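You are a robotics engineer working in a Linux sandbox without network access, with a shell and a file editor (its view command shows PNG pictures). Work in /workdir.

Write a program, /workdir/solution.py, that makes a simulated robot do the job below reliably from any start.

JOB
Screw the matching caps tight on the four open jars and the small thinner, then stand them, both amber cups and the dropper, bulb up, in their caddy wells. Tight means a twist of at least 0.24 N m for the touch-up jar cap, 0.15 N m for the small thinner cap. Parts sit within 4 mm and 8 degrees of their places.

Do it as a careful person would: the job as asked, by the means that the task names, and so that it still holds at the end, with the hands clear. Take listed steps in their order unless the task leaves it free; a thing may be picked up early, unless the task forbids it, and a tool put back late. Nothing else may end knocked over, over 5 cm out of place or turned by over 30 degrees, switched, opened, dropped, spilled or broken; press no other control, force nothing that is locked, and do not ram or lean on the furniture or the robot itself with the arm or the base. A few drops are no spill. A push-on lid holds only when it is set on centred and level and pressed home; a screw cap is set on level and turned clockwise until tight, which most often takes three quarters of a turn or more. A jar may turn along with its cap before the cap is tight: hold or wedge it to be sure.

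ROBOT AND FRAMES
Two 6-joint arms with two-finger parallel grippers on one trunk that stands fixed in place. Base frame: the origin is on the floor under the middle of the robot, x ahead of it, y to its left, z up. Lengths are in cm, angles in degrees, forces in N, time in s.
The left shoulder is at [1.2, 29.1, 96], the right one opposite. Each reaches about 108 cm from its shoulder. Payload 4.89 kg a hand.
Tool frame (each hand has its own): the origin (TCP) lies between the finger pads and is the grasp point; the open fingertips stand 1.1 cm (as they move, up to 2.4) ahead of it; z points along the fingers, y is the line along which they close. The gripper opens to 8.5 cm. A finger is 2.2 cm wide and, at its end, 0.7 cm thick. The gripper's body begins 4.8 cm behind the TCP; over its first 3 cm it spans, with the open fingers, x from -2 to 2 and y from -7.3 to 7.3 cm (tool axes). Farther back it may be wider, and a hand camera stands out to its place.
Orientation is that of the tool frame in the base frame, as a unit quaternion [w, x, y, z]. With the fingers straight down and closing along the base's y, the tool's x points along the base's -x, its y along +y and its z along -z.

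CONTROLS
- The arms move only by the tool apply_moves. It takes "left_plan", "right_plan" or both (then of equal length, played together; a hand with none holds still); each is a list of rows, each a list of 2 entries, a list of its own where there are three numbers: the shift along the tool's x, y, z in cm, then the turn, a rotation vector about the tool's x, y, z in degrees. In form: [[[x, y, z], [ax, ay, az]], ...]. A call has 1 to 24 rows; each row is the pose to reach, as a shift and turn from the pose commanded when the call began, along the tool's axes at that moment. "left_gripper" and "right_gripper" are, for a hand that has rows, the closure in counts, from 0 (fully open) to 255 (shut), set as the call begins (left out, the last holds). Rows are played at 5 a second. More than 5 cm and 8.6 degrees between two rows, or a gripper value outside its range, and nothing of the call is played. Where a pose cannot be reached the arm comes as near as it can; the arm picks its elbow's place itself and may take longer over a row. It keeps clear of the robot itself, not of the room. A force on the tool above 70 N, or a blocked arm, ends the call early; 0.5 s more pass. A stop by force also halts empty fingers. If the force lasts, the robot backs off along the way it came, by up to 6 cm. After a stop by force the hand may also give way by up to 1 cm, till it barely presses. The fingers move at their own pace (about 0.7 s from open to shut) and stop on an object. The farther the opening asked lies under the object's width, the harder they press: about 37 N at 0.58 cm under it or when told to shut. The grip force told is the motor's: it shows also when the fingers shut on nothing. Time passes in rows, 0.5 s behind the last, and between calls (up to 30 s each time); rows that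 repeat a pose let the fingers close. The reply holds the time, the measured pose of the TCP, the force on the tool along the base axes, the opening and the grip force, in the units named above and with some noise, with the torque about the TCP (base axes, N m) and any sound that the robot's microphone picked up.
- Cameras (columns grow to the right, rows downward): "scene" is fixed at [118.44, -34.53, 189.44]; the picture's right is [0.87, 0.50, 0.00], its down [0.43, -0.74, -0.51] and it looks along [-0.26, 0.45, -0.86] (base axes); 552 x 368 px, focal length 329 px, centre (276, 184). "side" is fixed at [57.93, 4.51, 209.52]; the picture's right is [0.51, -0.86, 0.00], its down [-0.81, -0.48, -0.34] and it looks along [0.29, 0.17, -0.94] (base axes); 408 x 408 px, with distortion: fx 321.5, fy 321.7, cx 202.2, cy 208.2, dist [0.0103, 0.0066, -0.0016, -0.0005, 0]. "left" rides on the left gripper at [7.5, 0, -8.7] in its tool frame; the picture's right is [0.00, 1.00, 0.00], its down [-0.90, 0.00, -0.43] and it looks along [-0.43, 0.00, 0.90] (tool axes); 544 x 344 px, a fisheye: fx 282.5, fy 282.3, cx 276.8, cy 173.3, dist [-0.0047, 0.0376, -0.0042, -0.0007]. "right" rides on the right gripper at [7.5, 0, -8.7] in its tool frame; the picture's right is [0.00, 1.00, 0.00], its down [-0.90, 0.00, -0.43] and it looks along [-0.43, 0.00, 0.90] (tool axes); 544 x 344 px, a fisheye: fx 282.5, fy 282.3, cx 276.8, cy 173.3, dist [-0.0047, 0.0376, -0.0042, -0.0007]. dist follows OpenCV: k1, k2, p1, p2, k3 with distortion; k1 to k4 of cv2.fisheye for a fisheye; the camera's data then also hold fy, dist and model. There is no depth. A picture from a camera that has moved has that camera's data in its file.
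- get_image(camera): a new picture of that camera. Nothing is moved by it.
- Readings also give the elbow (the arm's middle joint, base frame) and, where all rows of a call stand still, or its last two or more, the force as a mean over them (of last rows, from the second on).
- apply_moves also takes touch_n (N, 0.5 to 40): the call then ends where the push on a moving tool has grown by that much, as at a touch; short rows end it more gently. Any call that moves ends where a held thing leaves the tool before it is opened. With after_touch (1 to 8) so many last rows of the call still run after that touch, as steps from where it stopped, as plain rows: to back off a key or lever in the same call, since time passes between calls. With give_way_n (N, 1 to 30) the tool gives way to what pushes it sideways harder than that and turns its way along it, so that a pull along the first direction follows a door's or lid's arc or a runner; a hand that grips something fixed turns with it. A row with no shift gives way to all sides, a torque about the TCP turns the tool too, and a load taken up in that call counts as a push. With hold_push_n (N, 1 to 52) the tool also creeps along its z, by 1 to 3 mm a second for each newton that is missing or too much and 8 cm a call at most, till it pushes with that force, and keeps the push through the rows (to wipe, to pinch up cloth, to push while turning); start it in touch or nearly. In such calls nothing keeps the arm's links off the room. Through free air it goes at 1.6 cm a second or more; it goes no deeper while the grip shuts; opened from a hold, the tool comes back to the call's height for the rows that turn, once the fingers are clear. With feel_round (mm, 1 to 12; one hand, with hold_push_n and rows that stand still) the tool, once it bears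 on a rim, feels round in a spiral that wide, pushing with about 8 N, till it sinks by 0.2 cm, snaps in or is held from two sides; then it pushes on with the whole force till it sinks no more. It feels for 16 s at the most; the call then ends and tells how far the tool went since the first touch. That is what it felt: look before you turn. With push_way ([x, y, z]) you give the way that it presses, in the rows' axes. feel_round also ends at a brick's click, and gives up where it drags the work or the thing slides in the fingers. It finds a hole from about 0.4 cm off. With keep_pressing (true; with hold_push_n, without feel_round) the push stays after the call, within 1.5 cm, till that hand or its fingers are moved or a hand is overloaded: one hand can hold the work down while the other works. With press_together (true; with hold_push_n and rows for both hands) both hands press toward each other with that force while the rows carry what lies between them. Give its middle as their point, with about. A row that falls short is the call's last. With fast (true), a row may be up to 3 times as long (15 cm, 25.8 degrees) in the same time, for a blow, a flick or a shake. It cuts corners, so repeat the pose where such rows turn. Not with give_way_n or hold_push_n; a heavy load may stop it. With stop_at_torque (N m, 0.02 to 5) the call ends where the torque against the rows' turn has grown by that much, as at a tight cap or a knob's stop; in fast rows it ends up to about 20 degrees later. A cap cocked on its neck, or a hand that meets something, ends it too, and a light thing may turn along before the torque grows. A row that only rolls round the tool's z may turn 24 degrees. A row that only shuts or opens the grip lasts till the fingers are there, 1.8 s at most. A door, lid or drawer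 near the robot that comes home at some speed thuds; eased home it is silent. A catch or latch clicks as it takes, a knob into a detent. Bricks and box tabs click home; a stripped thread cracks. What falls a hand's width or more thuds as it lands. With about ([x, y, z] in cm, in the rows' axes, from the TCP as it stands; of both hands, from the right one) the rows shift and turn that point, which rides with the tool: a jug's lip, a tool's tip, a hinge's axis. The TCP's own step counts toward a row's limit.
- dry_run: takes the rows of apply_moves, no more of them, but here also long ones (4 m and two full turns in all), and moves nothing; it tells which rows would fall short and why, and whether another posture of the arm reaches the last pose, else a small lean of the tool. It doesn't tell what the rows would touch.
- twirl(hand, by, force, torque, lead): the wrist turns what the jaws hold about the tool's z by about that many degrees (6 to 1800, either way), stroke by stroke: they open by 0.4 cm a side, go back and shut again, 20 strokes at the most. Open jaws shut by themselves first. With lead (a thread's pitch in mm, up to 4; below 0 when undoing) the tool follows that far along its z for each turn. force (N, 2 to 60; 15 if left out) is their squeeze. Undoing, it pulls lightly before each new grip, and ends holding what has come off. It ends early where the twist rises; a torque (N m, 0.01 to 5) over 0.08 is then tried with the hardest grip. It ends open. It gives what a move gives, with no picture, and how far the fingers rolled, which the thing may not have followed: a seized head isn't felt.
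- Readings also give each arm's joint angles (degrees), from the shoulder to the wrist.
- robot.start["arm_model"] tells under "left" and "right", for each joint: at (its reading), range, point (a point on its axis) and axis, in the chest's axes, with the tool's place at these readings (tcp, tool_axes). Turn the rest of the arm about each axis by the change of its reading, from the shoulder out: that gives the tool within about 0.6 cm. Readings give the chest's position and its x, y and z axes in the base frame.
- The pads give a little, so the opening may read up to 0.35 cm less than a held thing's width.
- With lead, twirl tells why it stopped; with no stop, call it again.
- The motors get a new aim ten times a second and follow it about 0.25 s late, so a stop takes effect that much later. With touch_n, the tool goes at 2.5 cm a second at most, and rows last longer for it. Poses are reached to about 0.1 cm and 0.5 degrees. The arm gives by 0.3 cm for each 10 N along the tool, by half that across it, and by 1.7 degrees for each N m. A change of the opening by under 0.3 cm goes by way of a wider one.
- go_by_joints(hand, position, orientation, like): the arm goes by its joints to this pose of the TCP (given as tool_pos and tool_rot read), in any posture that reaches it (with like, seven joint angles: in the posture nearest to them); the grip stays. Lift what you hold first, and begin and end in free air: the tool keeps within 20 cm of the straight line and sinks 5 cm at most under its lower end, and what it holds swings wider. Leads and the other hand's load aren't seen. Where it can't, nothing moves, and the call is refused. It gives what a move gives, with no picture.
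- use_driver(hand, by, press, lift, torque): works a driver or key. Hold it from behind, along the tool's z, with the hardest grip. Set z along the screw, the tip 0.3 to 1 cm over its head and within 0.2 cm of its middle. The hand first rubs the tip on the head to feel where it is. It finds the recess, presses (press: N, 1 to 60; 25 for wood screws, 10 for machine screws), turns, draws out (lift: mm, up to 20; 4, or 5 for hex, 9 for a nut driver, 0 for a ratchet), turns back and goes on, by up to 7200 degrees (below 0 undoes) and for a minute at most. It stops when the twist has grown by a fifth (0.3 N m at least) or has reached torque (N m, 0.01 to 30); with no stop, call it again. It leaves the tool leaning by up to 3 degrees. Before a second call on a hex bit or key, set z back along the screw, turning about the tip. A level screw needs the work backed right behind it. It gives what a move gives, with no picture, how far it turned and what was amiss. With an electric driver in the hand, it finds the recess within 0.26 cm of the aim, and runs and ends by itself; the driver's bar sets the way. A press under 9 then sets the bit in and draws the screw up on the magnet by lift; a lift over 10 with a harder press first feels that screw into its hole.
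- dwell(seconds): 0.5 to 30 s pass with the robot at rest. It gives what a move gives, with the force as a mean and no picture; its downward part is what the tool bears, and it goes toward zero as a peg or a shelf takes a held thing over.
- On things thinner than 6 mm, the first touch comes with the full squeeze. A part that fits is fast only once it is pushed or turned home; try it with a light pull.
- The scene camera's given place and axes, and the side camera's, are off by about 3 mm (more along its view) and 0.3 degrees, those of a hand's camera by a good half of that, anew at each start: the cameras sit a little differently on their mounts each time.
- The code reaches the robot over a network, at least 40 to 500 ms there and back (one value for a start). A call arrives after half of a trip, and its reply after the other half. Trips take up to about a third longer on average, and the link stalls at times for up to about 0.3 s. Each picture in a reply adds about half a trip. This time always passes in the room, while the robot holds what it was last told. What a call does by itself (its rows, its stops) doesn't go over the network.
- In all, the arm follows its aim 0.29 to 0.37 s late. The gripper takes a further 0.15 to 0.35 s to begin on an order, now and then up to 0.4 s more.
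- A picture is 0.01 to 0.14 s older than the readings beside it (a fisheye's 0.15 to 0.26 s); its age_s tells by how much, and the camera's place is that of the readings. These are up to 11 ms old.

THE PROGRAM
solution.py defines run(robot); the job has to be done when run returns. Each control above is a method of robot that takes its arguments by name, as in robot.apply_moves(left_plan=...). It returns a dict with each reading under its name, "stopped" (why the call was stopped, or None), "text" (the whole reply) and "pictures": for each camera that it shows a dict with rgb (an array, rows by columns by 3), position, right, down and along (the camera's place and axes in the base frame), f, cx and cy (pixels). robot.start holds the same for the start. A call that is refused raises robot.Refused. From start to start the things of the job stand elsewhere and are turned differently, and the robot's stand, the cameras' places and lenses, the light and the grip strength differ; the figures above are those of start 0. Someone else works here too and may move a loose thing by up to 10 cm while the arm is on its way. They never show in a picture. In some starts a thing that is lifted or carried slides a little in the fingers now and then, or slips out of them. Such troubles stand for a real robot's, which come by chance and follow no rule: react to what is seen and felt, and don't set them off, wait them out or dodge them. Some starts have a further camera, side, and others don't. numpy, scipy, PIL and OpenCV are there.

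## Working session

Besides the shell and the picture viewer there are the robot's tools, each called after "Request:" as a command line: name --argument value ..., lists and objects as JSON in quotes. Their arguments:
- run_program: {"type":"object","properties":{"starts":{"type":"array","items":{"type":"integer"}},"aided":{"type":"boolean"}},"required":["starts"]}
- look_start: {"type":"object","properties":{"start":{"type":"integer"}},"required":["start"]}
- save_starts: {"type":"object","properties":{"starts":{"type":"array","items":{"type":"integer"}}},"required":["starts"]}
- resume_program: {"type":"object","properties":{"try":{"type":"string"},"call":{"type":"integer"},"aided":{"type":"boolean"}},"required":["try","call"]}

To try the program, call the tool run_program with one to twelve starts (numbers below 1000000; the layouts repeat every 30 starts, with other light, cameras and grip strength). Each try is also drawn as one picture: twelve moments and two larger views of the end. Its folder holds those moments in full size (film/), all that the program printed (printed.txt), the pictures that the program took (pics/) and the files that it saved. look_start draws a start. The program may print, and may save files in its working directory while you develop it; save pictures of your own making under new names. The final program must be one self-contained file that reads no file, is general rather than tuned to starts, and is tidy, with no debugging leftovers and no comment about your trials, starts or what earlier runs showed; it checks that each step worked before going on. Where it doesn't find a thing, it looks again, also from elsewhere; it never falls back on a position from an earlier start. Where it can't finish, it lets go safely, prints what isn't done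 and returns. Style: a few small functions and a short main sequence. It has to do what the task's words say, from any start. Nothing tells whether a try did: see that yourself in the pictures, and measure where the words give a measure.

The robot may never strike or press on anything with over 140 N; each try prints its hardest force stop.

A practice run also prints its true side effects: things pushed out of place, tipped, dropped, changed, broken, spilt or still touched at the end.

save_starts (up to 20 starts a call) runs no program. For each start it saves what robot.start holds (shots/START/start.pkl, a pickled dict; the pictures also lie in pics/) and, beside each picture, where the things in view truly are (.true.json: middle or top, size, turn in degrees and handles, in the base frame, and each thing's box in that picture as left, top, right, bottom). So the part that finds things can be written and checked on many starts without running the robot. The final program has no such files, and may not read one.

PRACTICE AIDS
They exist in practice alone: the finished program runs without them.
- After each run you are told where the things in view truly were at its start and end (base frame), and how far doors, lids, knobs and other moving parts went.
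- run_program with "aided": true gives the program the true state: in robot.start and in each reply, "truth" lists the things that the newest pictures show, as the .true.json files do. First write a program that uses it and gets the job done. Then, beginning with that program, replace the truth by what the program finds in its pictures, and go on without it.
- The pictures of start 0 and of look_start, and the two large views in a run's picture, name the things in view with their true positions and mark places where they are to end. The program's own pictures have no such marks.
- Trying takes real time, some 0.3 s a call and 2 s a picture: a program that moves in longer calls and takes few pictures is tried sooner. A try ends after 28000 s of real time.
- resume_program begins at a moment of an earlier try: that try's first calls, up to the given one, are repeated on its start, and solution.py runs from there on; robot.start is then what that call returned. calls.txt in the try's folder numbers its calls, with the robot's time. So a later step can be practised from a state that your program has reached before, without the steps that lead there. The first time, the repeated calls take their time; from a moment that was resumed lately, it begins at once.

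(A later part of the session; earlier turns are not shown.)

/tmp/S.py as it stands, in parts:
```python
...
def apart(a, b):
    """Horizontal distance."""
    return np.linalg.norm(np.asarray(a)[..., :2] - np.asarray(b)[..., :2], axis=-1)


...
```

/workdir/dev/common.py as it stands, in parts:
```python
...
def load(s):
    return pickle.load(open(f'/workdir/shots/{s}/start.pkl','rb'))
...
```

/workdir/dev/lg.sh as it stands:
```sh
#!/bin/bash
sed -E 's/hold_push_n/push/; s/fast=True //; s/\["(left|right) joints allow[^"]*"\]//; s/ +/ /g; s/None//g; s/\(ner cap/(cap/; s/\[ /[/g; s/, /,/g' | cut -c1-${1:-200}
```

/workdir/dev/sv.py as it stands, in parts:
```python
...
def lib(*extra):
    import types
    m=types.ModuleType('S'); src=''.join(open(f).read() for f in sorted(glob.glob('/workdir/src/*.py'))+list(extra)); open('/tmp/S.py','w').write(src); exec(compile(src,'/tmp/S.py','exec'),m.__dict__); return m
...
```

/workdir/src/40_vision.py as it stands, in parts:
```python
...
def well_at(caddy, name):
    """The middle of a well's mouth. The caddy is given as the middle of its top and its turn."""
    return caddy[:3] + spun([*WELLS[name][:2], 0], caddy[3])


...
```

Request:
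run_program --starts '[2,5,6,7,8,10,11,12,14,15,16,17]' --aided true

```text
start 2: the program ran to its end; ended at 813 s after 456 calls; force stops 0; side effects: none; picture: runs/013_start2/film.png
truly, at the start (base frame, cm): paint caddy middle [83.2, 19.9, 75.2], turned -98.0 degrees; touch-up jar middle [68.0, 34.1, 76.4], turned 73.0 degrees; touch-up jar middle [77.1, 51.9, 76.4], turned -69.0 degrees; touch-up jar middle [78.9, 37.2, 76.4], turned -87.0 degrees; touch-up jar middle [69.2, 43.3, 76.4], turned 64.0 degrees; small thinner bottle middle [87.5, 37.9, 78.8], turned 54.0 degrees; amber measuring cup middle [79.6, 0.9, 75.9], turned -78.0 degrees; amber measuring cup middle [83.8, -6.3, 75.9], turned -81.0 degrees; paint dropper middle [68.5, 18.2, 74.5], turned -5.0 degrees; touch-up jar cap middle [76.3, -8.8, 74.8], turned -85.0 degrees; touch-up jar cap middle [71.2, 0.0, 74.8], turned -93.0 degrees; touch-up jar cap middle [67.1, 27.1, 74.8], turned -164.0 degrees; touch-up jar cap middle [70.6, -10.0, 74.8], turned 59.0 degrees; small thinner cap middle [72.0, 5.6, 74.8], turned -102.0 degrees
truly, at the end (base frame, cm): paint caddy middle [83.2, 19.9, 75.2], turned -98.0 degrees; touch-up jar middle [81.9, 27.3, 77.0], turned -83.0 degrees; touch-up jar middle [81.0, 22.6, 77.0], turned -8.0 degrees; touch-up jar middle [80.4, 17.9, 77.0], turned -12.0 degrees; touch-up jar middle [79.8, 13.2, 77.0], turned -179.0 degrees; small thinner bottle middle [87.0, 26.6, 79.4], turned -170.0 degrees; amber measuring cup middle [85.3, 15.3, 76.5], turned -67.0 degrees; amber measuring cup middle [86.0, 20.9, 76.5], turned -123.0 degrees; paint dropper middle [84.9, 11.5, 79.9], turned 11.0 degrees; touch-up jar cap middle [81.9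, 27.3, 78.9], turned -139.0 degrees; touch-up jar cap middle [81.0, 22.6, 79.0], turned 81.0 degrees; touch-up jar cap middle [80.4, 17.9, 78.9], turned 35.0 degrees; touch-up jar cap middle [79.8, 13.2, 79.0], turned -73.0 degrees; small thinner cap middle [87.0, 26.6, 83.7], turned -174.0 degrees
truly, parts that move: kitchen scale tare button slides from 0 (shut) to 2 (open) mm: -0 at the start, -0 to -0 on the way, -0 at the end
clock 813.0 surveys 2 dabs 23 twists ['0.4', '0.24', '0.48', '0.44', '0.40']

start 5: the program ran to its end; ended at 973 s after 525 calls; force stops 0; side effects: none; picture: runs/013_start5/film.png
truly, at the start (base frame, cm): paint caddy middle [78.0, -1.5, 75.2], turned -90.0 degrees; touch-up jar middle [71.6, 15.0, 76.4], turned 169.0 degrees; touch-up jar middle [80.3, 14.1, 76.4], turned -98.0 degrees; touch-up jar middle [73.4, 32.6, 76.4], turned 9.0 degrees; touch-up jar middle [87.1, 26.5, 76.4], turned -78.0 degrees; small thinner bottle middle [71.9, 23.6, 78.8], turned -177.0 degrees; amber measuring cup middle [79.6, -19.3, 75.9], turned -33.0 degrees; amber measuring cup middle [83.6, -32.1, 75.9], turned 65.0 degrees; paint dropper middle [68.5, -1.8, 74.5], turned -5.0 degrees; touch-up jar cap middle [87.6, 1.6, 74.8], turned -66.0 degrees; touch-up jar cap middle [72.4, -16.0, 74.8], turned -99.0 degrees; touch-up jar cap middle [72.9, -22.9, 74.8], turned -71.0 degrees; touch-up jar cap middle [70.2, -28.7, 74.8], turned -178.0 degrees; small thinner cap middle [76.7, -29.7, 74.8], turned -88.0 degrees; left model wing middle [93.2, -22.0, 74.7], turned -90.0 degrees; kitchen scale tare button middle [101.8, -26.1, 75.9], slid to -0.0 (shut 0.0, open 0.2)
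truly, at the end (base frame, cm): paint caddy middle [78.0, -1.5, 75.2], turned -90.0 degrees; touch-up jar middle [75.8, 5.7, 77.0], turned -62.0 degrees; touch-up jar middle [75.7, 1.0, 77.0], turned 5.0 degrees; touch-up jar middle [75.7, -4.0, 77.0], turned 26.0 degrees; touch-up jar middle [75.7, -8.7, 77.0], turned 71.0 degrees; small thinner bottle middle [80.9, 5.3, 79.4], turned -47.0 degrees; amber measuring cup middle [80.7, -0.1, 76.5], turned 24.0 degrees; amber measuring cup middle [80.7, -5.7, 76.5], turned 85.0 degrees; paint dropper middle [80.8, -10.2, 79.9], turned 36.0 degrees; touch-up jar cap middle [75.8, 5.7, 78.9], turned 130.0 degrees; touch-up jar cap middle [75.7, 1.0, 79.0], turned 138.0 degrees; touch-up jar cap middle [75.7, -4.0, 78.9], turned 23.0 degrees; touch-up jar cap middle [75.7, -8.7, 79.0], turned 84.0 degrees; small thinner cap middle [80.9, 5.3, 83.7], turned 119.0 degrees
truly, parts that move: kitchen scale tare button slides from 0 (shut) to 2 (open) mm: -0 at the start, -0 to -0 on the way, -0 at the end
clock 973.1 surveys 2 dabs 16 twists ['0.54', '0.38', '0.27', '0.50', '0.43']

start 6: the program ran to its end; ended at 1030 s after 568 calls; force stops 0; side effects: none; picture: runs/013_start6/film.png
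truly, at the start (base frame, cm): paint caddy middle [83.8, 13.0, 75.2], turned -90.0 degrees; touch-up jar middle [92.6, 28.6, 76.4], turned 149.0 degrees; touch-up jar middle [73.2, 43.7, 76.4], turned -112.0 degrees; touch-up jar middle [85.8, -1.3, 76.4], turned -124.0 degrees; touch-up jar middle [73.2, 26.9, 76.4], turned 149.0 degrees; small thinner bottle middle [80.9, 40.4, 78.8], turned 0.0 degrees; amber measuring cup middle [81.2, -16.0, 75.9], turned -100.0 degrees; amber measuring cup middle [89.6, -17.9, 75.9], turned 91.0 degrees; paint dropper middle [73.5, 13.2, 74.5], turned -5.0 degrees; touch-up jar cap middle [96.5, 6.6, 74.8], turned 116.0 degrees; touch-up jar cap middle [77.3, -2.2, 74.8], turned 48.0 degrees; touch-up jar cap middle [73.1, -12.1, 74.8], turned -117.0 degrees; touch-up jar cap middle [85.8, -8.6, 74.8], turned 43.0 degrees; small thinner cap middle [93.2, 14.9, 74.8], turned 97.0 degrees
truly, at the end (base frame, cm): paint caddy middle [83.8, 12.9, 75.2], turned -90.0 degrees; touch-up jar middle [81.4, 20.2, 77.0], turned -127.0 degrees; touch-up jar middle [81.4, 15.4, 77.0], turned -37.0 degrees; touch-up jar middle [81.5, 10.4, 77.0], turned 117.0 degrees; touch-up jar middle [81.3, 5.6, 77.0], turned -67.0 degrees; small thinner bottle middle [86.7, 19.9, 79.4], turned 129.0 degrees; amber measuring cup middle [86.7, 14.1, 76.5], turned 84.0 degrees; amber measuring cup middle [86.5, 8.7, 76.5], turned 99.0 degrees; paint dropper middle [87.0, 4.4, 79.9], turned 7.0 degrees; touch-up jar cap middle [81.4, 20.2, 78.9], turned -71.0 degrees; touch-up jar cap middle [81.4, 15.4, 79.0], turned -89.0 degrees; touch-up jar cap middle [81.5, 10.4, 78.9], turned -179.0 degrees; touch-up jar cap middle [81.3, 5.6, 79.0], turned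 -36.0 degrees; small thinner cap middle [86.7, 19.9, 83.7], turned 56.0 degrees
truly, parts that move: kitchen scale tare button slides from 0 (shut) to 2 (open) mm: -0 at the start, -0 to -0 on the way, -0 at the end
Setback: the fingers did not close on the first cup.
clock 1030.0 surveys 3 dabs 25 twists ['0.54', '0.4', '0.24', '0.39', '0.41']

start 7: the program ran to its end; ended at 1222 s after 592 calls; force stops 0; side effects: none; picture: runs/013_start7/film.png
truly, at the start (base frame, cm): paint caddy middle [88.7, 1.3, 75.2], turned -90.0 degrees; touch-up jar middle [88.9, 15.7, 76.4], turned 53.0 degrees; touch-up jar middle [81.0, 16.8, 76.4], turned -162.0 degrees; touch-up jar middle [90.9, 22.0, 76.4], turned -13.0 degrees; touch-up jar middle [90.6, 35.2, 76.4], turned 26.0 degrees; small thinner bottle middle [83.2, 39.9, 78.8], turned 80.0 degrees; amber measuring cup middle [92.8, -13.0, 75.9], turned -90.0 degrees; amber measuring cup middle [92.9, -24.9, 75.9], turned -113.0 degrees; paint dropper middle [78.5, 3.2, 74.5], turned -5.0 degrees; touch-up jar cap middle [85.8, -15.2, 74.8], turned 150.0 degrees; touch-up jar cap middle [76.6, -13.4, 74.8], turned -90.0 degrees; touch-up jar cap middle [98.1, -0.2, 74.8], turned 175.0 degrees; touch-up jar cap middle [77.5, -24.3, 74.8], turned -70.0 degrees; small thinner cap middle [85.3, -25.6, 74.8], turned 100.0 degrees
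truly, at the end (base frame, cm): paint caddy middle [88.7, 1.3, 75.2], turned -90.0 degrees; touch-up jar middle [86.4, 8.4, 77.0], turned 139.0 degrees; touch-up jar middle [86.2, 3.8, 77.0], turned -57.0 degrees; touch-up jar middle [86.4, -1.2, 77.0], turned 47.0 degrees; touch-up jar middle [86.4, -6.0, 77.0], turned 170.0 degrees; small thinner bottle middle [91.6, 8.2, 79.4], turned -161.0 degrees; amber measuring cup middle [91.6, -3.0, 76.5], turned -129.0 degrees; amber measuring cup middle [91.7, 2.4, 76.5], turned -171.0 degrees; paint dropper middle [91.5, -7.1, 79.9], turned 37.0 degrees; touch-up jar cap middle [86.4, 8.4, 78.9], turned -24.0 degrees; touch-up jar cap middle [86.2, 3.8, 79.0], turned 112.0 degrees; touch-up jar cap middle [86.4, -1.2, 78.9], turned -142.0 degrees; touch-up jar cap middle [86.4, -6.0, 79.0], turned 175.0 degrees; small thinner cap middle [91.6, 8.2, 83.7], turned -8.0 degrees
truly, parts that move: kitchen scale tare button slides from 0 (shut) to 2 (open) mm: -0 at the start, -0 to -0 on the way, -0 at the end
Setback: the fingers did not close on the black cap.
clock 1221.7 surveys 3 dabs 23 twists ['0.44', '0.39', '0.75', '0.37', '0.24']

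start 8: the program ran to its end; ended at 983 s after 524 calls; force stops 0; side effects: none; picture: runs/013_start8/film.png
truly, at the start (base frame, cm): paint caddy middle [84.4, 2.8, 75.2], turned -85.0 degrees; touch-up jar middle [77.5, 24.4, 76.4], turned -67.0 degrees; touch-up jar middle [86.7, 29.4, 76.4], turned 63.0 degrees; touch-up jar middle [72.4, 13.9, 76.4], turned -129.0 degrees; touch-up jar middle [74.2, 36.3, 76.4], turned 144.0 degrees; small thinner bottle middle [90.5, 19.5, 78.8], turned -4.0 degrees; amber measuring cup middle [70.5, -17.9, 75.9], turned 179.0 degrees; amber measuring cup middle [87.2, -26.5, 75.9], turned 101.0 degrees; paint dropper middle [73.5, 3.2, 74.5], turned -5.0 degrees; touch-up jar cap middle [78.6, -28.4, 74.8], turned 18.0 degrees; touch-up jar cap middle [72.4, -24.4, 74.8], turned 16.0 degrees; touch-up jar cap middle [73.0, -10.4, 74.8], turned 42.0 degrees; touch-up jar cap middle [79.4, -20.7, 74.8], turned -42.0 degrees; small thinner cap middle [84.4, -14.4, 74.8], turned -14.0 degrees
truly, at the end (base frame, cm): paint caddy middle [84.4, 2.8, 75.2], turned -85.0 degrees; touch-up jar middle [81.3, 9.8, 77.0], turned 28.0 degrees; touch-up jar middle [81.8, 5.0, 77.0], turned 172.0 degrees; touch-up jar middle [82.2, 0.3, 77.0], turned -17.0 degrees; touch-up jar middle [82.7, -4.6, 77.0], turned -73.0 degrees; small thinner bottle middle [86.5, 9.9, 79.4], turned 134.0 degrees; amber measuring cup middle [87.1, 4.3, 76.5], turned 167.0 degrees; amber measuring cup middle [87.6, -1.2, 76.5], turned 29.0 degrees; paint dropper middle [88.1, -5.4, 79.9], turned 38.0 degrees; touch-up jar cap middle [81.3, 9.8, 78.9], turned -89.0 degrees; touch-up jar cap middle [81.8, 5.0, 79.0],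 turned -108.0 degrees; touch-up jar cap middle [82.2, 0.3, 78.9], turned -99.0 degrees; touch-up jar cap middle [82.7, -4.6, 79.0], turned -154.0 degrees; small thinner cap middle [86.5, 9.9, 83.7], turned -97.0 degrees
truly, parts that move: kitchen scale tare button slides from 0 (shut) to 2 (open) mm: -0 at the start, -0 to -0 on the way, -0 at the end
clock 982.5 surveys 2 dabs 21 twists ['0.49', '0.27', '0.42', '0.39', '0.39']

start 10: the program ran to its end; ended at 1138 s after 576 calls; force stops 0; side effects: none; picture: runs/013_start10/film.png
truly, at the start (base frame, cm): paint caddy middle [80.1, 4.0, 75.2], turned -87.0 degrees; touch-up jar middle [73.8, 20.5, 76.4], turned -52.0 degrees; touch-up jar middle [73.0, 33.9, 76.4], turned -74.0 degrees; touch-up jar middle [82.5, 29.6, 76.4], turned -21.0 degrees; touch-up jar middle [73.9, 27.6, 76.4], turned 30.0 degrees; small thinner bottle middle [81.6, 20.8, 78.8], turned 8.0 degrees; amber measuring cup middle [83.3, -18.4, 75.9], turned 147.0 degrees; amber measuring cup middle [82.9, -25.8, 75.9], turned -111.0 degrees; paint dropper middle [68.5, 3.2, 74.5], turned -5.0 degrees; touch-up jar cap middle [67.6, -6.1, 74.8], turned -34.0 degrees; touch-up jar cap middle [68.7, -25.9, 74.8], turned 24.0 degrees; touch-up jar cap middle [76.3, -18.8, 74.8], turned -102.0 degrees; touch-up jar cap middle [74.8, -28.5, 74.8], turned 77.0 degrees; small thinner cap middle [70.4, -12.6, 74.8], turned 51.0 degrees; left model wing middle [93.2, -17.0, 74.7], turned -90.0 degrees
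truly, at the end (base frame, cm): paint caddy middle [80.1, 4.0, 75.2], turned -87.0 degrees; touch-up jar middle [77.4, 11.1, 77.0], turned 32.0 degrees; touch-up jar middle [77.6, 6.3, 77.0], turned 17.0 degrees; touch-up jar middle [77.8, 1.6, 77.0], turned 74.0 degrees; touch-up jar middle [78.1, -3.2, 77.0], turned -137.0 degrees; small thinner bottle middle [82.7, 11.1, 79.4], turned 145.0 degrees; amber measuring cup middle [83.0, 0.1, 76.5], turned 129.0 degrees; amber measuring cup middle [83.0, 5.5, 76.5], turned -44.0 degrees; paint dropper middle [83.7, -4.1, 79.9], turned 40.0 degrees; touch-up jar cap middle [77.4, 11.1, 78.9], turned 96.0 degrees; touch-up jar cap middle [77.6, 6.3, 79.0], turned -127.0 degrees; touch-up jar cap middle [77.8, 1.6, 78.9], turned 58.0 degrees; touch-up jar cap middle [78.1, -3.2, 79.0], turned -9.0 degrees; small thinner cap middle [82.7, 11.1, 83.7], turned -75.0 degrees
truly, parts that move: kitchen scale tare button slides from 0 (shut) to 2 (open) mm: -0 at the start, -0 to -0 on the way, -0 at the end
Setback: the fingers did not close on the thinner cap.
clock 1137.6 surveys 3 dabs 25 twists ['0.40', '0.27', '0.4', '0.39', '0.39']

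start 11: the program ran to its end; ended at 969 s after 493 calls; force stops 0; side effects: none; picture: runs/013_start11/film.png
truly, at the start (base frame, cm): paint caddy middle [84.6, 7.8, 75.2], turned -82.0 degrees; touch-up jar middle [93.4, 24.5, 76.4], turned -86.0 degrees; touch-up jar middle [79.6, 23.3, 76.4], turned 163.0 degrees; touch-up jar middle [78.8, -9.0, 76.4], turned -58.0 degrees; touch-up jar middle [73.3, 28.7, 76.4], turned -18.0 degrees; small thinner bottle middle [83.8, 34.8, 78.8], turned 84.0 degrees; amber measuring cup middle [86.3, -7.9, 75.9], turned 165.0 degrees; amber measuring cup middle [73.5, -22.9, 75.9], turned 69.0 degrees; paint dropper middle [73.5, 8.2, 74.5], turned -5.0 degrees; touch-up jar cap middle [84.7, -19.7, 74.8], turned 104.0 degrees; touch-up jar cap middle [72.1, -2.9, 74.8], turned -140.0 degrees; touch-up jar cap middle [90.5, -22.7, 74.8], turned -97.0 degrees; touch-up jar cap middle [99.9, 1.0, 74.8], turned -95.0 degrees; small thinner cap middle [75.1, -16.1, 74.8], turned 101.0 degrees
truly, at the end (base frame, cm): paint caddy middle [84.6, 7.7, 75.2], turned -83.0 degrees; touch-up jar middle [81.4, 14.4, 77.0], turned 12.0 degrees; touch-up jar middle [81.9, 9.6, 77.0], turned -96.0 degrees; touch-up jar middle [82.5, 4.9, 77.0], turned 72.0 degrees; touch-up jar middle [83.1, 0.2, 77.0], turned 136.0 degrees; small thinner bottle middle [86.6, 15.0, 79.4], turned -146.0 degrees; amber measuring cup middle [87.3, 9.2, 76.5], turned 130.0 degrees; amber measuring cup middle [87.9, 3.8, 76.5], turned 87.0 degrees; paint dropper middle [88.4, -0.3, 79.9], turned 3.0 degrees; touch-up jar cap middle [81.4, 14.4, 78.9], turned -65.0 degrees; touch-up jar cap middle [81.9, 9.6, 79.0],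 turned 71.0 degrees; touch-up jar cap middle [82.5, 4.9, 78.9], turned 137.0 degrees; touch-up jar cap middle [83.1, 0.2, 79.0], turned 167.0 degrees; small thinner cap middle [86.6, 15.0, 83.7], turned 30.0 degrees
truly, parts that move: kitchen scale tare button slides from 0 (shut) to 2 (open) mm: -0 at the start, -0 to -0 on the way, -0 at the end
clock 968.8 surveys 2 dabs 24 twists ['0.82', '0.4', '0.4', '0.43', '0.24']

start 12: the program ran to its end; ended at 993 s after 524 calls; force stops 0; side effects: none; picture: runs/013_start12/film.png
truly, at the start (base frame, cm): paint caddy middle [78.8, 18.0, 75.2], turned -90.0 degrees; touch-up jar middle [87.4, 35.7, 76.4], turned -107.0 degrees; touch-up jar middle [75.4, 41.0, 76.4], turned -2.0 degrees; touch-up jar middle [84.4, 45.5, 76.4], turned 146.0 degrees; touch-up jar middle [71.2, 33.3, 76.4], turned -24.0 degrees; small thinner bottle middle [77.3, 32.2, 78.8], turned -96.0 degrees; amber measuring cup middle [84.0, 3.3, 75.9], turned -78.0 degrees; amber measuring cup middle [78.8, -10.7, 75.9], turned 97.0 degrees; paint dropper middle [68.5, 18.2, 74.5], turned -5.0 degrees; touch-up jar cap middle [76.1, -0.2, 74.8], turned -32.0 degrees; touch-up jar cap middle [67.7, 8.2, 74.8], turned 143.0 degrees; touch-up jar cap middle [67.0, 0.6, 74.8], turned 155.0 degrees; touch-up jar cap middle [68.3, -10.0, 74.8], turned -91.0 degrees; small thinner cap middle [94.4, 11.3, 74.8], turned 44.0 degrees; paint stirrer middle [91.4, 55.4, 74.2], turned -92.0 degrees; paint stirrer middle [95.1, 56.4, 74.2], turned -86.0 degrees
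truly, at the end (base frame, cm): paint caddy middle [78.7, 18.0, 75.2], turned -90.0 degrees; touch-up jar middle [76.3, 25.4, 77.0], turned -24.0 degrees; touch-up jar middle [76.4, 20.5, 77.0], turned -179.0 degrees; touch-up jar middle [76.2, 15.8, 77.0], turned -131.0 degrees; touch-up jar middle [76.3, 10.8, 77.0], turned 113.0 degrees; small thinner bottle middle [81.7, 24.9, 79.4], turned 41.0 degrees; amber measuring cup middle [81.6, 19.3, 76.5], turned -97.0 degrees; amber measuring cup middle [81.5, 13.8, 76.5], turned 115.0 degrees; paint dropper middle [81.5, 9.7, 79.9], turned 8.0 degrees; touch-up jar cap middle [76.3, 25.4, 78.9], turned 148.0 degrees; touch-up jar cap middle [76.4, 20.5, 79.0], turned -10.0 degrees; touch-up jar cap middle [76.2, 15.8, 78.9], turned -11.0 degrees; touch-up jar cap middle [76.3, 10.8, 79.0], turned 140.0 degrees; small thinner cap middle [81.7, 24.9, 83.7], turned -106.0 degrees
truly, parts that move: kitchen scale tare button slides from 0 (shut) to 2 (open) mm: -0 at the start, -0 to -0 on the way, -0 at the end
clock 993.4 surveys 2 dabs 38 twists ['0.25', '0.39', '0.49', '0.4', '0.52']

start 14: the program ran to its end; ended at 1031 s after 563 calls; force stops 0; side effects: none; picture: runs/013_start14/film.png
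truly, at the start (base frame, cm): paint caddy middle [79.2, 6.8, 75.2], turned -79.0 degrees; touch-up jar middle [74.8, 34.2, 76.4], turned -159.0 degrees; touch-up jar middle [66.4, 18.5, 76.4], turned -169.0 degrees; touch-up jar middle [76.4, 27.9, 76.4], turned 7.0 degrees; touch-up jar middle [83.1, 22.3, 76.4], turned -38.0 degrees; small thinner bottle middle [84.9, 30.0, 78.8], turned 15.0 degrees; amber measuring cup middle [91.6, -3.1, 75.9], turned -94.0 degrees; amber measuring cup middle [83.4, -17.4, 75.9], turned 118.0 degrees; paint dropper middle [68.5, 3.2, 74.5], turned -5.0 degrees; touch-up jar cap middle [67.8, -28.9, 74.8], turned -110.0 degrees; touch-up jar cap middle [71.8, -11.0, 74.8], turned 92.0 degrees; touch-up jar cap middle [75.2, -17.8, 74.8], turned -37.0 degrees; touch-up jar cap middle [67.0, -21.3, 74.8], turned -160.0 degrees; small thinner cap middle [74.0, -27.2, 74.8], turned -101.0 degrees; paint stirrer middle [91.4, 40.4, 74.2], turned -92.0 degrees; art brush middle [94.0, 12.0, 74.5], turned -82.0 degrees
truly, at the end (base frame, cm): paint caddy middle [79.3, 6.8, 75.2], turned -79.0 degrees; touch-up jar middle [75.4, 13.3, 77.0], turned -70.0 degrees; touch-up jar middle [76.4, 8.7, 77.0], turned -65.0 degrees; touch-up jar middle [77.4, 3.9, 77.0], turned 139.0 degrees; touch-up jar middle [78.3, -0.9, 77.0], turned 88.0 degrees; small thinner bottle middle [80.6, 14.0, 79.4], turned 145.0 degrees; amber measuring cup middle [81.9, 8.4, 76.5], turned 35.0 degrees; amber measuring cup middle [82.8, 3.2, 76.5], turned 132.0 degrees; paint dropper middle [83.6, -1.0, 79.9], turned 2.0 degrees; touch-up jar cap middle [75.4, 13.3, 78.9], turned 176.0 degrees; touch-up jar cap middle [76.4, 8.7, 79.0], turned -69.0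 degrees; touch-up jar cap middle [77.4, 3.9, 78.9], turned -157.0 degrees; touch-up jar cap middle [78.3, -0.9, 79.0], turned 103.0 degrees; small thinner cap middle [80.6, 14.0, 83.7], turned 154.0 degrees
truly, parts that move: kitchen scale tare button slides from 0 (shut) to 2 (open) mm: -0 at the start, -0 to -0 on the way, -0 at the end
Setback: the fingers did not close on the silver cap.
clock 1031.1 surveys 3 dabs 22 twists ['0.37', '0.5', '0.38', '0.24', '0.48']

start 15: the program ran to its end; ended at 1264 s after 587 calls; force stops 0; side effects: none; picture: runs/013_start15/film.png
truly, at the start (base frame, cm): paint caddy middle [85.4, 13.3, 75.2], turned -93.0 degrees; touch-up jar middle [80.6, 46.8, 76.4], turned -152.0 degrees; touch-up jar middle [93.3, 36.6, 76.4], turned 170.0 degrees; touch-up jar middle [77.5, 30.8, 76.4], turned 98.0 degrees; touch-up jar middle [77.7, 40.1, 76.4], turned 26.0 degrees; small thinner bottle middle [86.0, 33.2, 78.8], turned -132.0 degrees; amber measuring cup middle [87.1, -3.1, 75.9], turned -124.0 degrees; amber measuring cup middle [85.4, -15.7, 75.9], turned -47.0 degrees; paint dropper middle [73.5, 13.2, 74.5], turned -5.0 degrees; touch-up jar cap middle [78.8, -6.2, 74.8], turned 54.0 degrees; touch-up jar cap middle [72.8, 2.0, 74.8], turned 180.0 degrees; touch-up jar cap middle [72.8, -6.1, 74.8], turned -5.0 degrees; touch-up jar cap middle [75.9, -16.2, 74.8], turned -76.0 degrees; small thinner cap middle [72.2, 24.4, 74.8], turned -110.0 degrees
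truly, at the end (base frame, cm): paint caddy middle [85.4, 13.3, 75.2], turned -93.0 degrees; touch-up jar middle [83.3, 20.6, 77.0], turned -81.0 degrees; touch-up jar middle [83.2, 15.9, 77.0], turned -107.0 degrees; touch-up jar middle [82.8, 11.0, 77.0], turned -170.0 degrees; touch-up jar middle [82.7, 6.3, 77.0], turned 158.0 degrees; small thinner bottle middle [88.7, 20.0, 79.4], turned 2.0 degrees; amber measuring cup middle [88.4, 14.4, 76.5], turned -173.0 degrees; amber measuring cup middle [88.1, 8.9, 76.5], turned -32.0 degrees; paint dropper middle [87.7, 4.8, 79.9], turned 45.0 degrees; touch-up jar cap middle [83.3, 20.6, 78.9], turned -131.0 degrees; touch-up jar cap middle [83.2, 15.9, 79.0], turned 8.0 degrees; touch-up jar cap middle [82.8, 11.0, 78.9], turned 174.0 degrees; touch-up jar cap middle [82.7, 6.3, 79.0], turned -180.0 degrees; small thinner cap middle [88.7, 20.0, 83.7], turned 108.0 degrees
truly, parts that move: kitchen scale tare button slides from 0 (shut) to 2 (open) mm: -0 at the start, -0 to -0 on the way, -0 at the end
Setback: the second cup slipped out of the fingers.
Setback: the fingers did not close on the second cup.
Setback: the second cup slipped out of the fingers.
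clock 1264.2 surveys 5 dabs 19 twists ['0.29', '0.41', '0.40', '0.69', '0.37']

start 16: the program ran to its end; ended at 875 s after 471 calls; force stops 0; side effects: none; picture: runs/013_start16/film.png
truly, at the start (base frame, cm): paint caddy middle [67.8, -0.5, 75.2], turned -142.0 degrees; touch-up jar middle [75.5, 21.6, 76.4], turned 143.0 degrees; touch-up jar middle [79.2, 11.2, 76.4], turned 69.0 degrees; touch-up jar middle [89.3, 21.5, 76.4], turned -125.0 degrees; touch-up jar middle [91.0, 13.5, 76.4], turned -65.0 degrees; small thinner bottle middle [82.5, 5.7, 78.8], turned 41.0 degrees; amber measuring cup middle [72.6, -14.0, 75.9], turned 177.0 degrees; amber measuring cup middle [52.9, -22.5, 75.9], turned -150.0 degrees; paint dropper middle [61.3, 6.9, 74.5], turned -50.0 degrees; touch-up jar cap middle [42.9, -11.0, 74.8], turned -166.0 degrees; touch-up jar cap middle [52.1, -1.5, 74.8], turned -125.0 degrees; touch-up jar cap middle [51.3, -14.2, 74.8], turned -153.0 degrees; touch-up jar cap middle [44.4, -20.1, 74.8], turned 32.0 degrees; small thinner cap middle [59.0, -13.3, 74.8], turned -173.0 degrees; kitchen scale tare button middle [67.7, -33.9, 75.9], slid to -0.0 (shut 0.0, open 0.2); left model wing middle [64.5, -24.9, 74.7], turned -135.0 degrees
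truly, at the end (base frame, cm): paint caddy middle [67.8, -0.5, 75.2], turned -142.0 degrees; touch-up jar middle [72.1, 5.9, 77.0], turned -49.0 degrees; touch-up jar middle [68.2, 3.0, 77.0], turned -94.0 degrees; touch-up jar middle [64.6, 0.0, 77.0], turned -85.0 degrees; touch-up jar middle [60.7, -3.1, 77.0], turned 46.0 degrees; small thinner bottle middle [75.0, 1.5, 79.4], turned 179.0 degrees; amber measuring cup middle [66.3, -5.3, 76.5], turned 178.0 degrees; amber measuring cup middle [70.6, -1.9, 76.5], turned -99.0 degrees; paint dropper middle [63.0, -7.9, 79.9], turned -9.0 degrees; touch-up jar cap middle [72.1, 5.9, 78.9], turned 115.0 degrees; touch-up jar cap middle [68.2, 3.0, 79.0], turned 123.0 degrees; touch-up jar cap middle [64.6, 0.0, 78.9], turned -22.0 degrees; touch-up jar cap middle [60.7, -3.1, 79.0], turned -178.0 degrees; small thinner cap middle [75.0, 1.5, 83.7], turned 37.0 degrees; kitchen scale tare button middle [67.7, -33.9, 75.9], slid to -0.0 (shut 0.0, open 0.2); left model wing middle [64.5, -24.9, 74.7], turned -135.0 degrees
truly, parts that move: kitchen scale tare button slides from 0 (shut) to 2 (open) mm: -0 at the start, -0 to -0 on the way, -0 at the end
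clock 875.0 surveys 2 dabs 22 twists ['0.38', '0.25', '0.38', '0.43', '0.42']

start 17: the program ran to its end; ended at 1015 s after 501 calls; force stops 0; side effects: none; picture: runs/013_start17/film.png
truly, at the start (base frame, cm): paint caddy middle [83.8, -2.0, 75.2], turned -90.0 degrees; touch-up jar middle [71.5, 18.8, 76.4], turned 134.0 degrees; touch-up jar middle [80.1, 27.3, 76.4], turned 15.0 degrees; touch-up jar middle [90.4, 17.1, 76.4], turned -174.0 degrees; touch-up jar middle [72.9, 9.9, 76.4], turned -50.0 degrees; small thinner bottle middle [88.2, 30.9, 78.8], turned -158.0 degrees; amber measuring cup middle [87.3, -25.6, 75.9], turned -22.0 degrees; amber measuring cup middle [78.9, -22.7, 75.9], turned 73.0 degrees; paint dropper middle [73.5, -1.8, 74.5], turned -5.0 degrees; touch-up jar cap middle [95.0, -7.9, 74.8], turned 96.0 degrees; touch-up jar cap middle [72.1, -16.1, 74.8], turned -141.0 degrees; touch-up jar cap middle [72.0, -25.1, 74.8], turned 12.0 degrees; touch-up jar cap middle [80.6, -30.9, 74.8], turned 105.0 degrees; small thinner cap middle [84.4, -15.7, 74.8], turned -98.0 degrees; art brush middle [99.0, 7.0, 74.5], turned -82.0 degrees; paint stirrer middle [96.4, 35.4, 74.2], turned -92.0 degrees
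truly, at the end (base frame, cm): paint caddy middle [83.8, -2.0, 75.2], turned -90.0 degrees; touch-up jar middle [81.5, 5.2, 77.0], turned -143.0 degrees; touch-up jar middle [81.3, 0.5, 77.0], turned 107.0 degrees; touch-up jar middle [81.5, -4.3, 77.0], turned -69.0 degrees; touch-up jar middle [81.4, -9.2, 77.0], turned 77.0 degrees; small thinner bottle middle [86.6, 5.1, 79.4], turned -34.0 degrees; amber measuring cup middle [86.7, -6.2, 76.5], turned -9.0 degrees; amber measuring cup middle [86.7, -0.8, 76.5], turned 131.0 degrees; paint dropper middle [86.6, -10.4, 79.9], turned 36.0 degrees; touch-up jar cap middle [81.5, 5.2, 78.9], turned 169.0 degrees; touch-up jar cap middle [81.3, 0.5, 79.0], turned 61.0 degrees; touch-up jar cap middle [81.5, -4.3, 78.9], turned -158.0 degrees; touch-up jar cap middle [81.4, -9.2, 79.0], turned -79.0 degrees; small thinner cap middle [86.6, 5.1, 83.7], turned -171.0 degrees
truly, parts that move: kitchen scale tare button slides from 0 (shut) to 2 (open) mm: -0 at the start, -0 to -0 on the way, -0 at the end
clock 1014.5 surveys 2 dabs 22 twists ['0.49', '0.39', '0.42', '0.54', '0.24']
```

```bash
cd /workdir; ls runs | grep 013; cat > dev/final.py <<'E'
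"""final.py pattern: offsets of the stowed things from their wells, from the last truth seen"""
import sys; sys.path.insert(0,'dev')
from sv import *
S=lib()
for d in sorted(glob.glob(f'runs/{sys.argv[1]}_start*')):
    T={}
    for f in sorted(glob.glob(d+'/shot_*.pkl'))[-14:]:
        s=pickle.load(open(f,'rb'))
        for t in s['truth'] or []: T[t['name'],tuple(np.round(t['centre'],0))]=t
    c=s['caddy']; cad=[t for t in T.values() if 'caddy' in t['name']][0]; out=[]
    for n in S.WELLS:
        w=S.well_at(c,n); t=min((t for t in T.values() if 'cap' not in t['name'] and 'caddy' not in t['name']),key=lambda t:S.apart(t['centre'],w))
        out.append(f"{n[:4]} {S.apart(t['centre'],w):.2f}/{t.get('tilt')}")
    print(d[5:],'caddy',np.round(c[:2]-cad['centre'][:2],2),' '.join(out))
E
python3 dev/final.py 013
```

```text
013_start10
013_start11
013_start12
013_start14
013_start15
013_start16
013_start17
013_start2
013_start5
013_start6
013_start7
013_start8
013_start10 caddy [-0.03  0.08] blue 0.12/0 red  0.06/0 silv 0.11/0 blac 0.15/0 drop 0.45/5 firs 0.11/0 seco 0.23/0 thin 0.24/0
013_start11 caddy [ 0.08 -0.05] blue 0.14/0 red  0.10/0 silv 0.13/0 blac 0.13/0 drop 0.16/0 firs 0.10/0 seco 0.02/0 thin 0.10/0
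013_start12 caddy [ 0.19 -0.  ] blue 0.16/0 red  0.33/0 silv 0.11/0 blac 0.23/0 drop 0.21/0 firs 0.17/0 seco 0.13/0 thin 0.11/0
013_start14 caddy [-0.07  0.01] blue 0.14/0 red  0.09/0 silv 0.03/0 blac 0.11/0 drop 0.10/0 firs 0.02/0 seco 0.22/0 thin 0.23/0
013_start15 caddy [0.1  0.05] blue 0.04/0 red  0.17/0 silv 0.01/0 blac 0.19/0 drop 0.13/0 firs 0.10/0 seco 0.06/0 thin 0.21/0
013_start16 caddy [-0.01  0.04] blue 0.13/0 red  0.22/0 silv 0.06/0 blac 0.14/0 drop 0.13/1 firs 0.12/0 seco 0.16/0 thin 0.19/0
013_start17 caddy [ 0.05 -0.06] blue 0.09/0 red  0.19/0 silv 0.19/0 blac 0.07/0 drop 0.10/0 firs 0.12/0 seco 0.10/0 thin 0.16/0
013_start2 caddy [-0.07  0.08] blue 0.09/0 red  0.03/0 silv 0.11/0 blac 0.26/0 drop 0.31/3 firs 0.12/0 seco 0.13/0 thin 0.17/0
013_start5 caddy [0.09 0.07] blue 0.09/0 red  0.18/0 silv 0.03/0 blac 0.16/0 drop 0.34/3 firs 0.16/0 seco 0.23/0 thin 0.27/0
013_start6 caddy [0.02 0.02] blue 0.13/0 red  0.16/0 silv 0.06/0 blac 0.04/0 drop 0.42/6 firs 0.10/0 seco 0.10/0 thin 0.10/0
013_start7 caddy [ 0.05 -0.03] blue 0.07/0 red  0.09/0 silv 0.17/0 blac 0.13/0 drop 0.08/0 firs 0.08/0 seco 0.18/0 thin 0.12/0
013_start8 caddy [-0.    0.03] blue 0.04/0 red  0.09/0 silv 0.05/0 blac 0.00/0 drop 0.17/0 firs 0.10/0 seco 0.05/0 thin 0.18/0
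```

```bash
cd /workdir; grep -B5 -A3 "slipped out" runs/013_start15/log.txt | dev/lg.sh 330; grep -B8 -A1 "did not close" runs/013_start15/log.txt | dev/lg.sh 220
```

```text
t689.6 l touch_n=4 n2 p[86.78 -3.09 85.13 -21.04 15.18] F[-0.7,-0.6,0.1] M[-0.03,-0.02,0.0] w5.73 g0.1 [(cup [87.1 -3.1 75.9] -124.0 0)]
t692.4 l touch_n=4 n5 p[86.68 -3.04 80.92 -20.57 15.18] F[0.2,0.3,0.1] M[-0.01,0.02,0.0] w5.73 g0.1 [(cup [87.1 -3.1 75.9] -124.0 0)]
t695.0 l touch_n=4 n7 p[86.84 -3. 79.06 -20.57 14.74] F[-0.3,-0.2,-0.7] M[0.01,-0.02,0.0] w5.73 g0.0 [(cup [87.1 -3.1 75.9] -124.0 0)]
t698.0 l open=4.0 n1 p[86.84 -3. 79.1 -20.69 14.73] F[0.3,-1.0,0.7] M[0.02,-0.01,0.01] w4.12 g2.5 stopped in row 1 (left hand): the held thing left the tool; the commanded pose is now the measured one [(cup [87.1 -3.1 75.9] -124.0 0)]
t699.6 l n3 p[86.84 -3. 82. -20.69 14.73] F[-0.8,0.0,-1.1] M[-0.01,-0.04,0.0] w4.22 g0.0 stopped in row 3 (left hand): the held thing left the tool; the commanded pose is now the measured one [(cup [87.2 -3.2 75.9] -123.0 0)]
Setback: the second cup slipped out of the fingers.
t701.0 l open=5.6 n1 p[86.86 -3.02 81.94 -20.69 14.73] F[-0.2,-0.1,0.7] M[0.02,0.02,0.01] w5.59 g0.0 [(cup [87.2 -3.2 75.9] -123.0 0)]
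t703.0 l n4 p[84.88 -2.22 89.7 -20.69 14.73] F[-0.4,0.5,0.3] M[0.01,0.0,0.01] w5.59 g0.0 [(cup [87.2 -3.2 75.9] -123.0 0)]
t705.9 l n9 p[77.49 46.42 98.47 -0.69 0.34] F[-0.2,-0.2,0.3] M[0.01,0.03,0.02] w5.59 g0.1 [(jar [80.9 46.8 76.4] -1.0 0) (jar cap [80.9 46.8 78.3] -51.0 0)]
--
t873.7 l touch_n=4 n5 p[88.15 14.64 83.8 -69.49 14.83] F[-1.0,-0.5,0.8] M[0.01,0.0,-0.03] w4.06 g2.4 rel[0.6 -0. 3.2] [(cup [88.2 14.4 80.6] -172.0 0) (cup [88.0 8.9 76.5] -32.0 0)]
t876.0 l touch_n=4 n6 p[88.22 14.55 82. -69.65 15.34] F[-0.3,0.0,0.3] M[-0.02,0.01,0.01] w4.06 g2.3 rel[0.6 -0. 3.2] [(cup [88.3 14.3 78.8] -172.0 0) (cup [88.0 8.9 76.5] -32.0 0)]
t878.3 l n6 p[88.24 14.63 81.28 -69.89 14.92] F[0.2,0.5,1.0] M[-0.02,0.02,-0.03] w4.06 g2.5 rel[0.6 -0. 3.1] [(cup [88.3 14.4 78.1] -172.0 0) (cup [88.0 8.9 76.5] -32.0 0)]
t880.2 l push=4 n4 p[88.26 14.63 80.59 -70.05 14.92] F[-0.9,-1.0,0.6] M[-0.02,0.01,-0.02] w4.06 g2.4 rel[0.6 -0. 3.1] [(cup [88.3 14.4 77.4] -172.0 0) (cup [88.0 8.9 76.5] -32.0 0)]
t882.1 l push=4 n4 p[88.25 14.63 79.92 -70.05 14.92] F[-0.5,-0.2,-0.7] M[-0.05,-0.03,0.01] w4.06 g2.0 [(cup [88.3 14.4 76.7] -172.0 0) (cup [88.0 8.9 76.5] -32.0 0)]
Setback: the second cup slipped out of the fingers.
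t883.7 l open=5.5 n1 p[88.25 14.63 79.91 -70.05 14.92] F[0.2,0.5,-0.7] M[0.02,0.0,-0.02] w5.42 g0.0 [(cup [88.3 14.4 76.5] -173.0 0) (cup [88.0 8.9 76.5] -32.0 0)]
t885.6 l n4 p[87.48 16.56 87.7 -70.05 14.92] F[-0.4,-0.3,-0.1] M[0.0,-0.03,-0.03] w5.42 g0.0 [(cup [88.3 14.4 76.5] -173.0 0)]
t888.0 l n7 p[79.96 48.32 98.5 0.11 0.34] F[0.1,0.3,0.2] M[0.0,0.02,-0.04] w5.42 g0.1 [(jar [80.9 46.8 76.4] -1.0 0) (jar cap [80.9 46.8 78.3] -51.0 0)]
t769.5 l n11 p[86.97 -2.93 90.78 -20.56 10.09] F[-0.4,0.5,-0.6] M[-0.02,0.01,0.02] w5.59 g0.0 [(cup [87.2 -3.2 75.9] -123.0 0)]
SHOT 45 look_again
<< confirm ('second cup',array([87.27,-3.05,74.05]),array([87.16,-3.11,74.05]),('cup',array([-0.04,0.09])),np.float64(1.31),np.float64(0.01)) cpu0.1
t771.8 l open=5.7 n3 p[86.86 -2.97 88.41 -20.96 15.25] F[-0.1,-1.0,0.5] M[0.01,-0.02,-0.01] w5.59 g0.1 [(cup [87.2 -3.2 75.9] -123.0 0)]
t774.3 l touch_n=4 n2 p[86.86 -3.01 85.11 -20.42 14.79] F[-0.4,0.2,-1.2] M[-0.03,-0.02,0.01] w5.59 g0.0 [(cup [87.2 -3.2 75.9] -123.0 0)]
t777.1 l touch_n=4 n5 p[86.9 -2.99 80.96 -20.94 14.99] F[-0.1,0.3,-1.0] M[0.02,-0.01,0.04] w5.59 g0.0 [(cup [87.2 -3.2 75.9] -123.0 0)]
t779.6 l touch_n=4 n7 p[86.88 -3.03 78.99 -20.93 14.97] F[0.0,-0.5,0.0] M[0.0,0.0,0.01] w5.59 g0.0 [(cup [87.2 -3.2 75.9] -123.0 0)]
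t782.1 l open=4.0 n1 p[86.88 -3.03 79.04 -20.47 14.98] F[0.0,0.1,0.7] M[0.01,0.04,-0.03] w4.2 g0.1 stopped in row 1 (left hand): the held thing left the tool; the commanded pose is now the measured one [(cup [87.2 -3.2 7
Setback: the fingers did not close on the second cup.
t784.0 l open=5.6 n1 p[86.88 -3.03 79.04 -20.47 14.98] F[0.1,-0.5,-0.6] M[0.03,-0.03,-0.01] w5.58 g0.1 [(cup [87.2 -3.1 75.9] -123.0 0)]
```

```bash
cd /workdir; for d in runs/012_start* runs/013_start*; do echo -n "${d:5} max $(grep -o ' g[0-9.]* ' $d/log.txt | tr -d ' g' | sort -n | tail -1): "; grep -A1 "open=4.0 " $d/log.txt | grep -v '^--' | sed -E 's/^t[0-9.]+ (.) .*p\[.* +(-?[0-9.]+) *\] F.* (w[0-9.]+) (g[0-9.]+).*/\1 t\2 \3 \4;/' | cut -c1-30 | tr '\n' ' '; echo; done; grep -h -i "cup" runs/00[1-8]*/printed.txt 2>/dev/null | grep -i "g[0-9]" | head -5 | cut -c1-200; grep -o '"name": "amber[^}]*}' shots/0/pics/*scene*.true.json | head -2; python3 - <<'E'
import json,glob
for t in json.load(open(glob.glob('/workdir/shots/0/pics/*scene*.true.json')[0]))['things']:
    if 'cup' in t['name'] or 'drop' in t['name'] or 'caddy' in t['name']: print(t)
E
```

```text
012_start0 max 37.6: r t14.73 w4.2 g9.1; r t14.84 w4.2 g9.6; r t30.02 w4.19 g8.7; r t30.02 w4.19 g9.4; 
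012_start1 max 20.7: l t0.07 w4.26 g5.5; l t-0. w4.26 g5.4; l t-0.21 w4.28 g5.8; l t0.18 w4.28 g5.7; 
012_start13 max 41.5: r t0.02 w4.26 g7.2; r t0.13 w4.26 g7.4; l t-15.02 w4.2 g9.0; l t-15.05 w4.2 g9.1; l t-30.13 w4.23 g6.4; l t-29.67 w4.23 g6.2; 
012_start3 max 43.6: l t0.04 w4.23 g8.4; l t-0.25 w4.23 g8.0; l t-29.98 w4.23 g9.0; l t-29.98 w4.23 g9.0; 
012_start4 max 43.5: r t15.06 w4.24 g8.8; r t15.06 w4.24 g9.4; r t-29.95 w4.22 g8.2; r t-29.95 w4.22 g8.3; 
012_start9 max 21.5: r t0.09 w4.23 g5.2; r t0.2 w4.23 g4.7; r t0.13 w4.19 g4.2; r t0.13 w4.19 g3.9; r t15.08 w4.23 g4.6; r t14.95 w4.23 g4.3; 
013_start10 max 26.5: r t0.22 w4.25 g5.1; r t0.07 w4.25 g5.7; r t-0.11 w4.28 g5.6; r t-0.35 w4.28 g5.8; 
013_start11 max 39.6: l t15.09 w4.15 g6.8; l t15.41 w4.15 g6.1; l t14.78 w4.21 g5.9; l t14.78 w4.21 g6.3; 
013_start12 max 26.5: l t-0. w4.2 g6.5; l t-0. w4.2 g6.4; l t0.05 w4.19 g6.8; l t0.27 w4.19 g7.4; 
013_start14 max 23.5: r t-0.47 w4.27 g5.5; r t-0.35 w4.27 g5.9; r t-14.78 w4.28 g6.0; r t-14.63 w4.28 g5.9; 
013_start15 max 40.7: r t15.24 w4.19 g7.5; r t15.08 w4.19 g7.7; l t14.73 w4.12 g2.5; l t14.73 w4.22 g0.0; l t14.98 w4.2 g0.1; Setback: the fingers did not c l t15.31 w4.06 g2.2; l t15.31 w4.06 g2.2; 
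013_start16 max 44.9: l t0.11 w4.16 g5.6; l t0.14 w4.16 g6.2; l t0.36 w4.16 g8.3; l t0.36 w4.16 g8.5; 
013_start17 max 32.8: r t0. w4.23 g5.0; r t0. w4.23 g5.5; r t-0.34 w4.26 g7.2; r t-0.34 w4.26 g7.4; 
013_start2 max 44.5: l t-0.07 w4.21 g8.2; l t0.02 w4.21 g8.6; l t15.1 w4.19 g8.3; l t14.8 w4.19 g8.8; 
013_start5 max 32.7: r t0.11 w4.23 g7.1; r t0.11 w4.23 g6.9; r t-0.24 w4.23 g6.7; r t-0.24 w4.23 g7.1; 
013_start6 max 38.7: r t15.19 w3.95 g0.0; Setback: the fingers did not c r t15.01 w4.2 g6.4; r t14.96 w4.2 g5.7; l t-14.7 w4.18 g7.5; l t-14.9 w4.18 g7.8; 
013_start7 max 38.7: r t15.62 w4.2 g10.5; r t15.27 w4.2 g10.0; r t-15.21 w4.22 g9.8; r t-15.21 w4.22 g9.1; 
013_start8 max 35.6: r t-14.94 w4.2 g6.4; r t-15.29 w4.2 g6.3; l t0.22 w4.22 g7.5; l t0.19 w4.22 g6.9; 
"name": "amber measuring cup", "centre": [86.9, -31.1, 75.9], "size": [4.4, 4.3, 3.8], "yaw": 4.0, "tilt": 0, "foot_top_z": [74.0, 77.8], "box": [191, 304, 205, 319]}
"name": "amber measuring cup", "centre": [94.2, -20.0, 75.9], "size": [4.4, 4.3, 3.8], "yaw": 39.0, "tilt": 0, "foot_top_z": [74.0, 77.8], "box": [229, 285, 242, 299]}
{'name': 'paint caddy', 'centre': [89.8, 9.4, 75.2], 'size': [20.4, 11.6, 2.4], 'yaw': -106.0, 'tilt': 0, 'foot_top_z': [74.0, 76.4], 'box': [239, 192, 299, 248]}
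{'name': 'amber measuring cup', 'centre': [86.9, -31.1, 75.9], 'size': [4.4, 4.3, 3.8], 'yaw': 4.0, 'tilt': 0, 'foot_top_z': [74.0, 77.8], 'box': [191, 304, 205, 319]}
{'name': 'amber measuring cup', 'centre': [94.2, -20.0, 75.9], 'size': [4.4, 4.3, 3.8], 'yaw': 39.0, 'tilt': 0, 'foot_top_z': [74.0, 77.8], 'box': [229, 285, 242, 299]}
{'name': 'paint dropper', 'centre': [78.5, -1.8, 74.5], 'size': [1.4, 1.4, 10.6], 'yaw': -5.0, 'tilt': 88, 'foot_top_z': [73.4, 75.7], 'box': [219, 219, 236, 242]}
```

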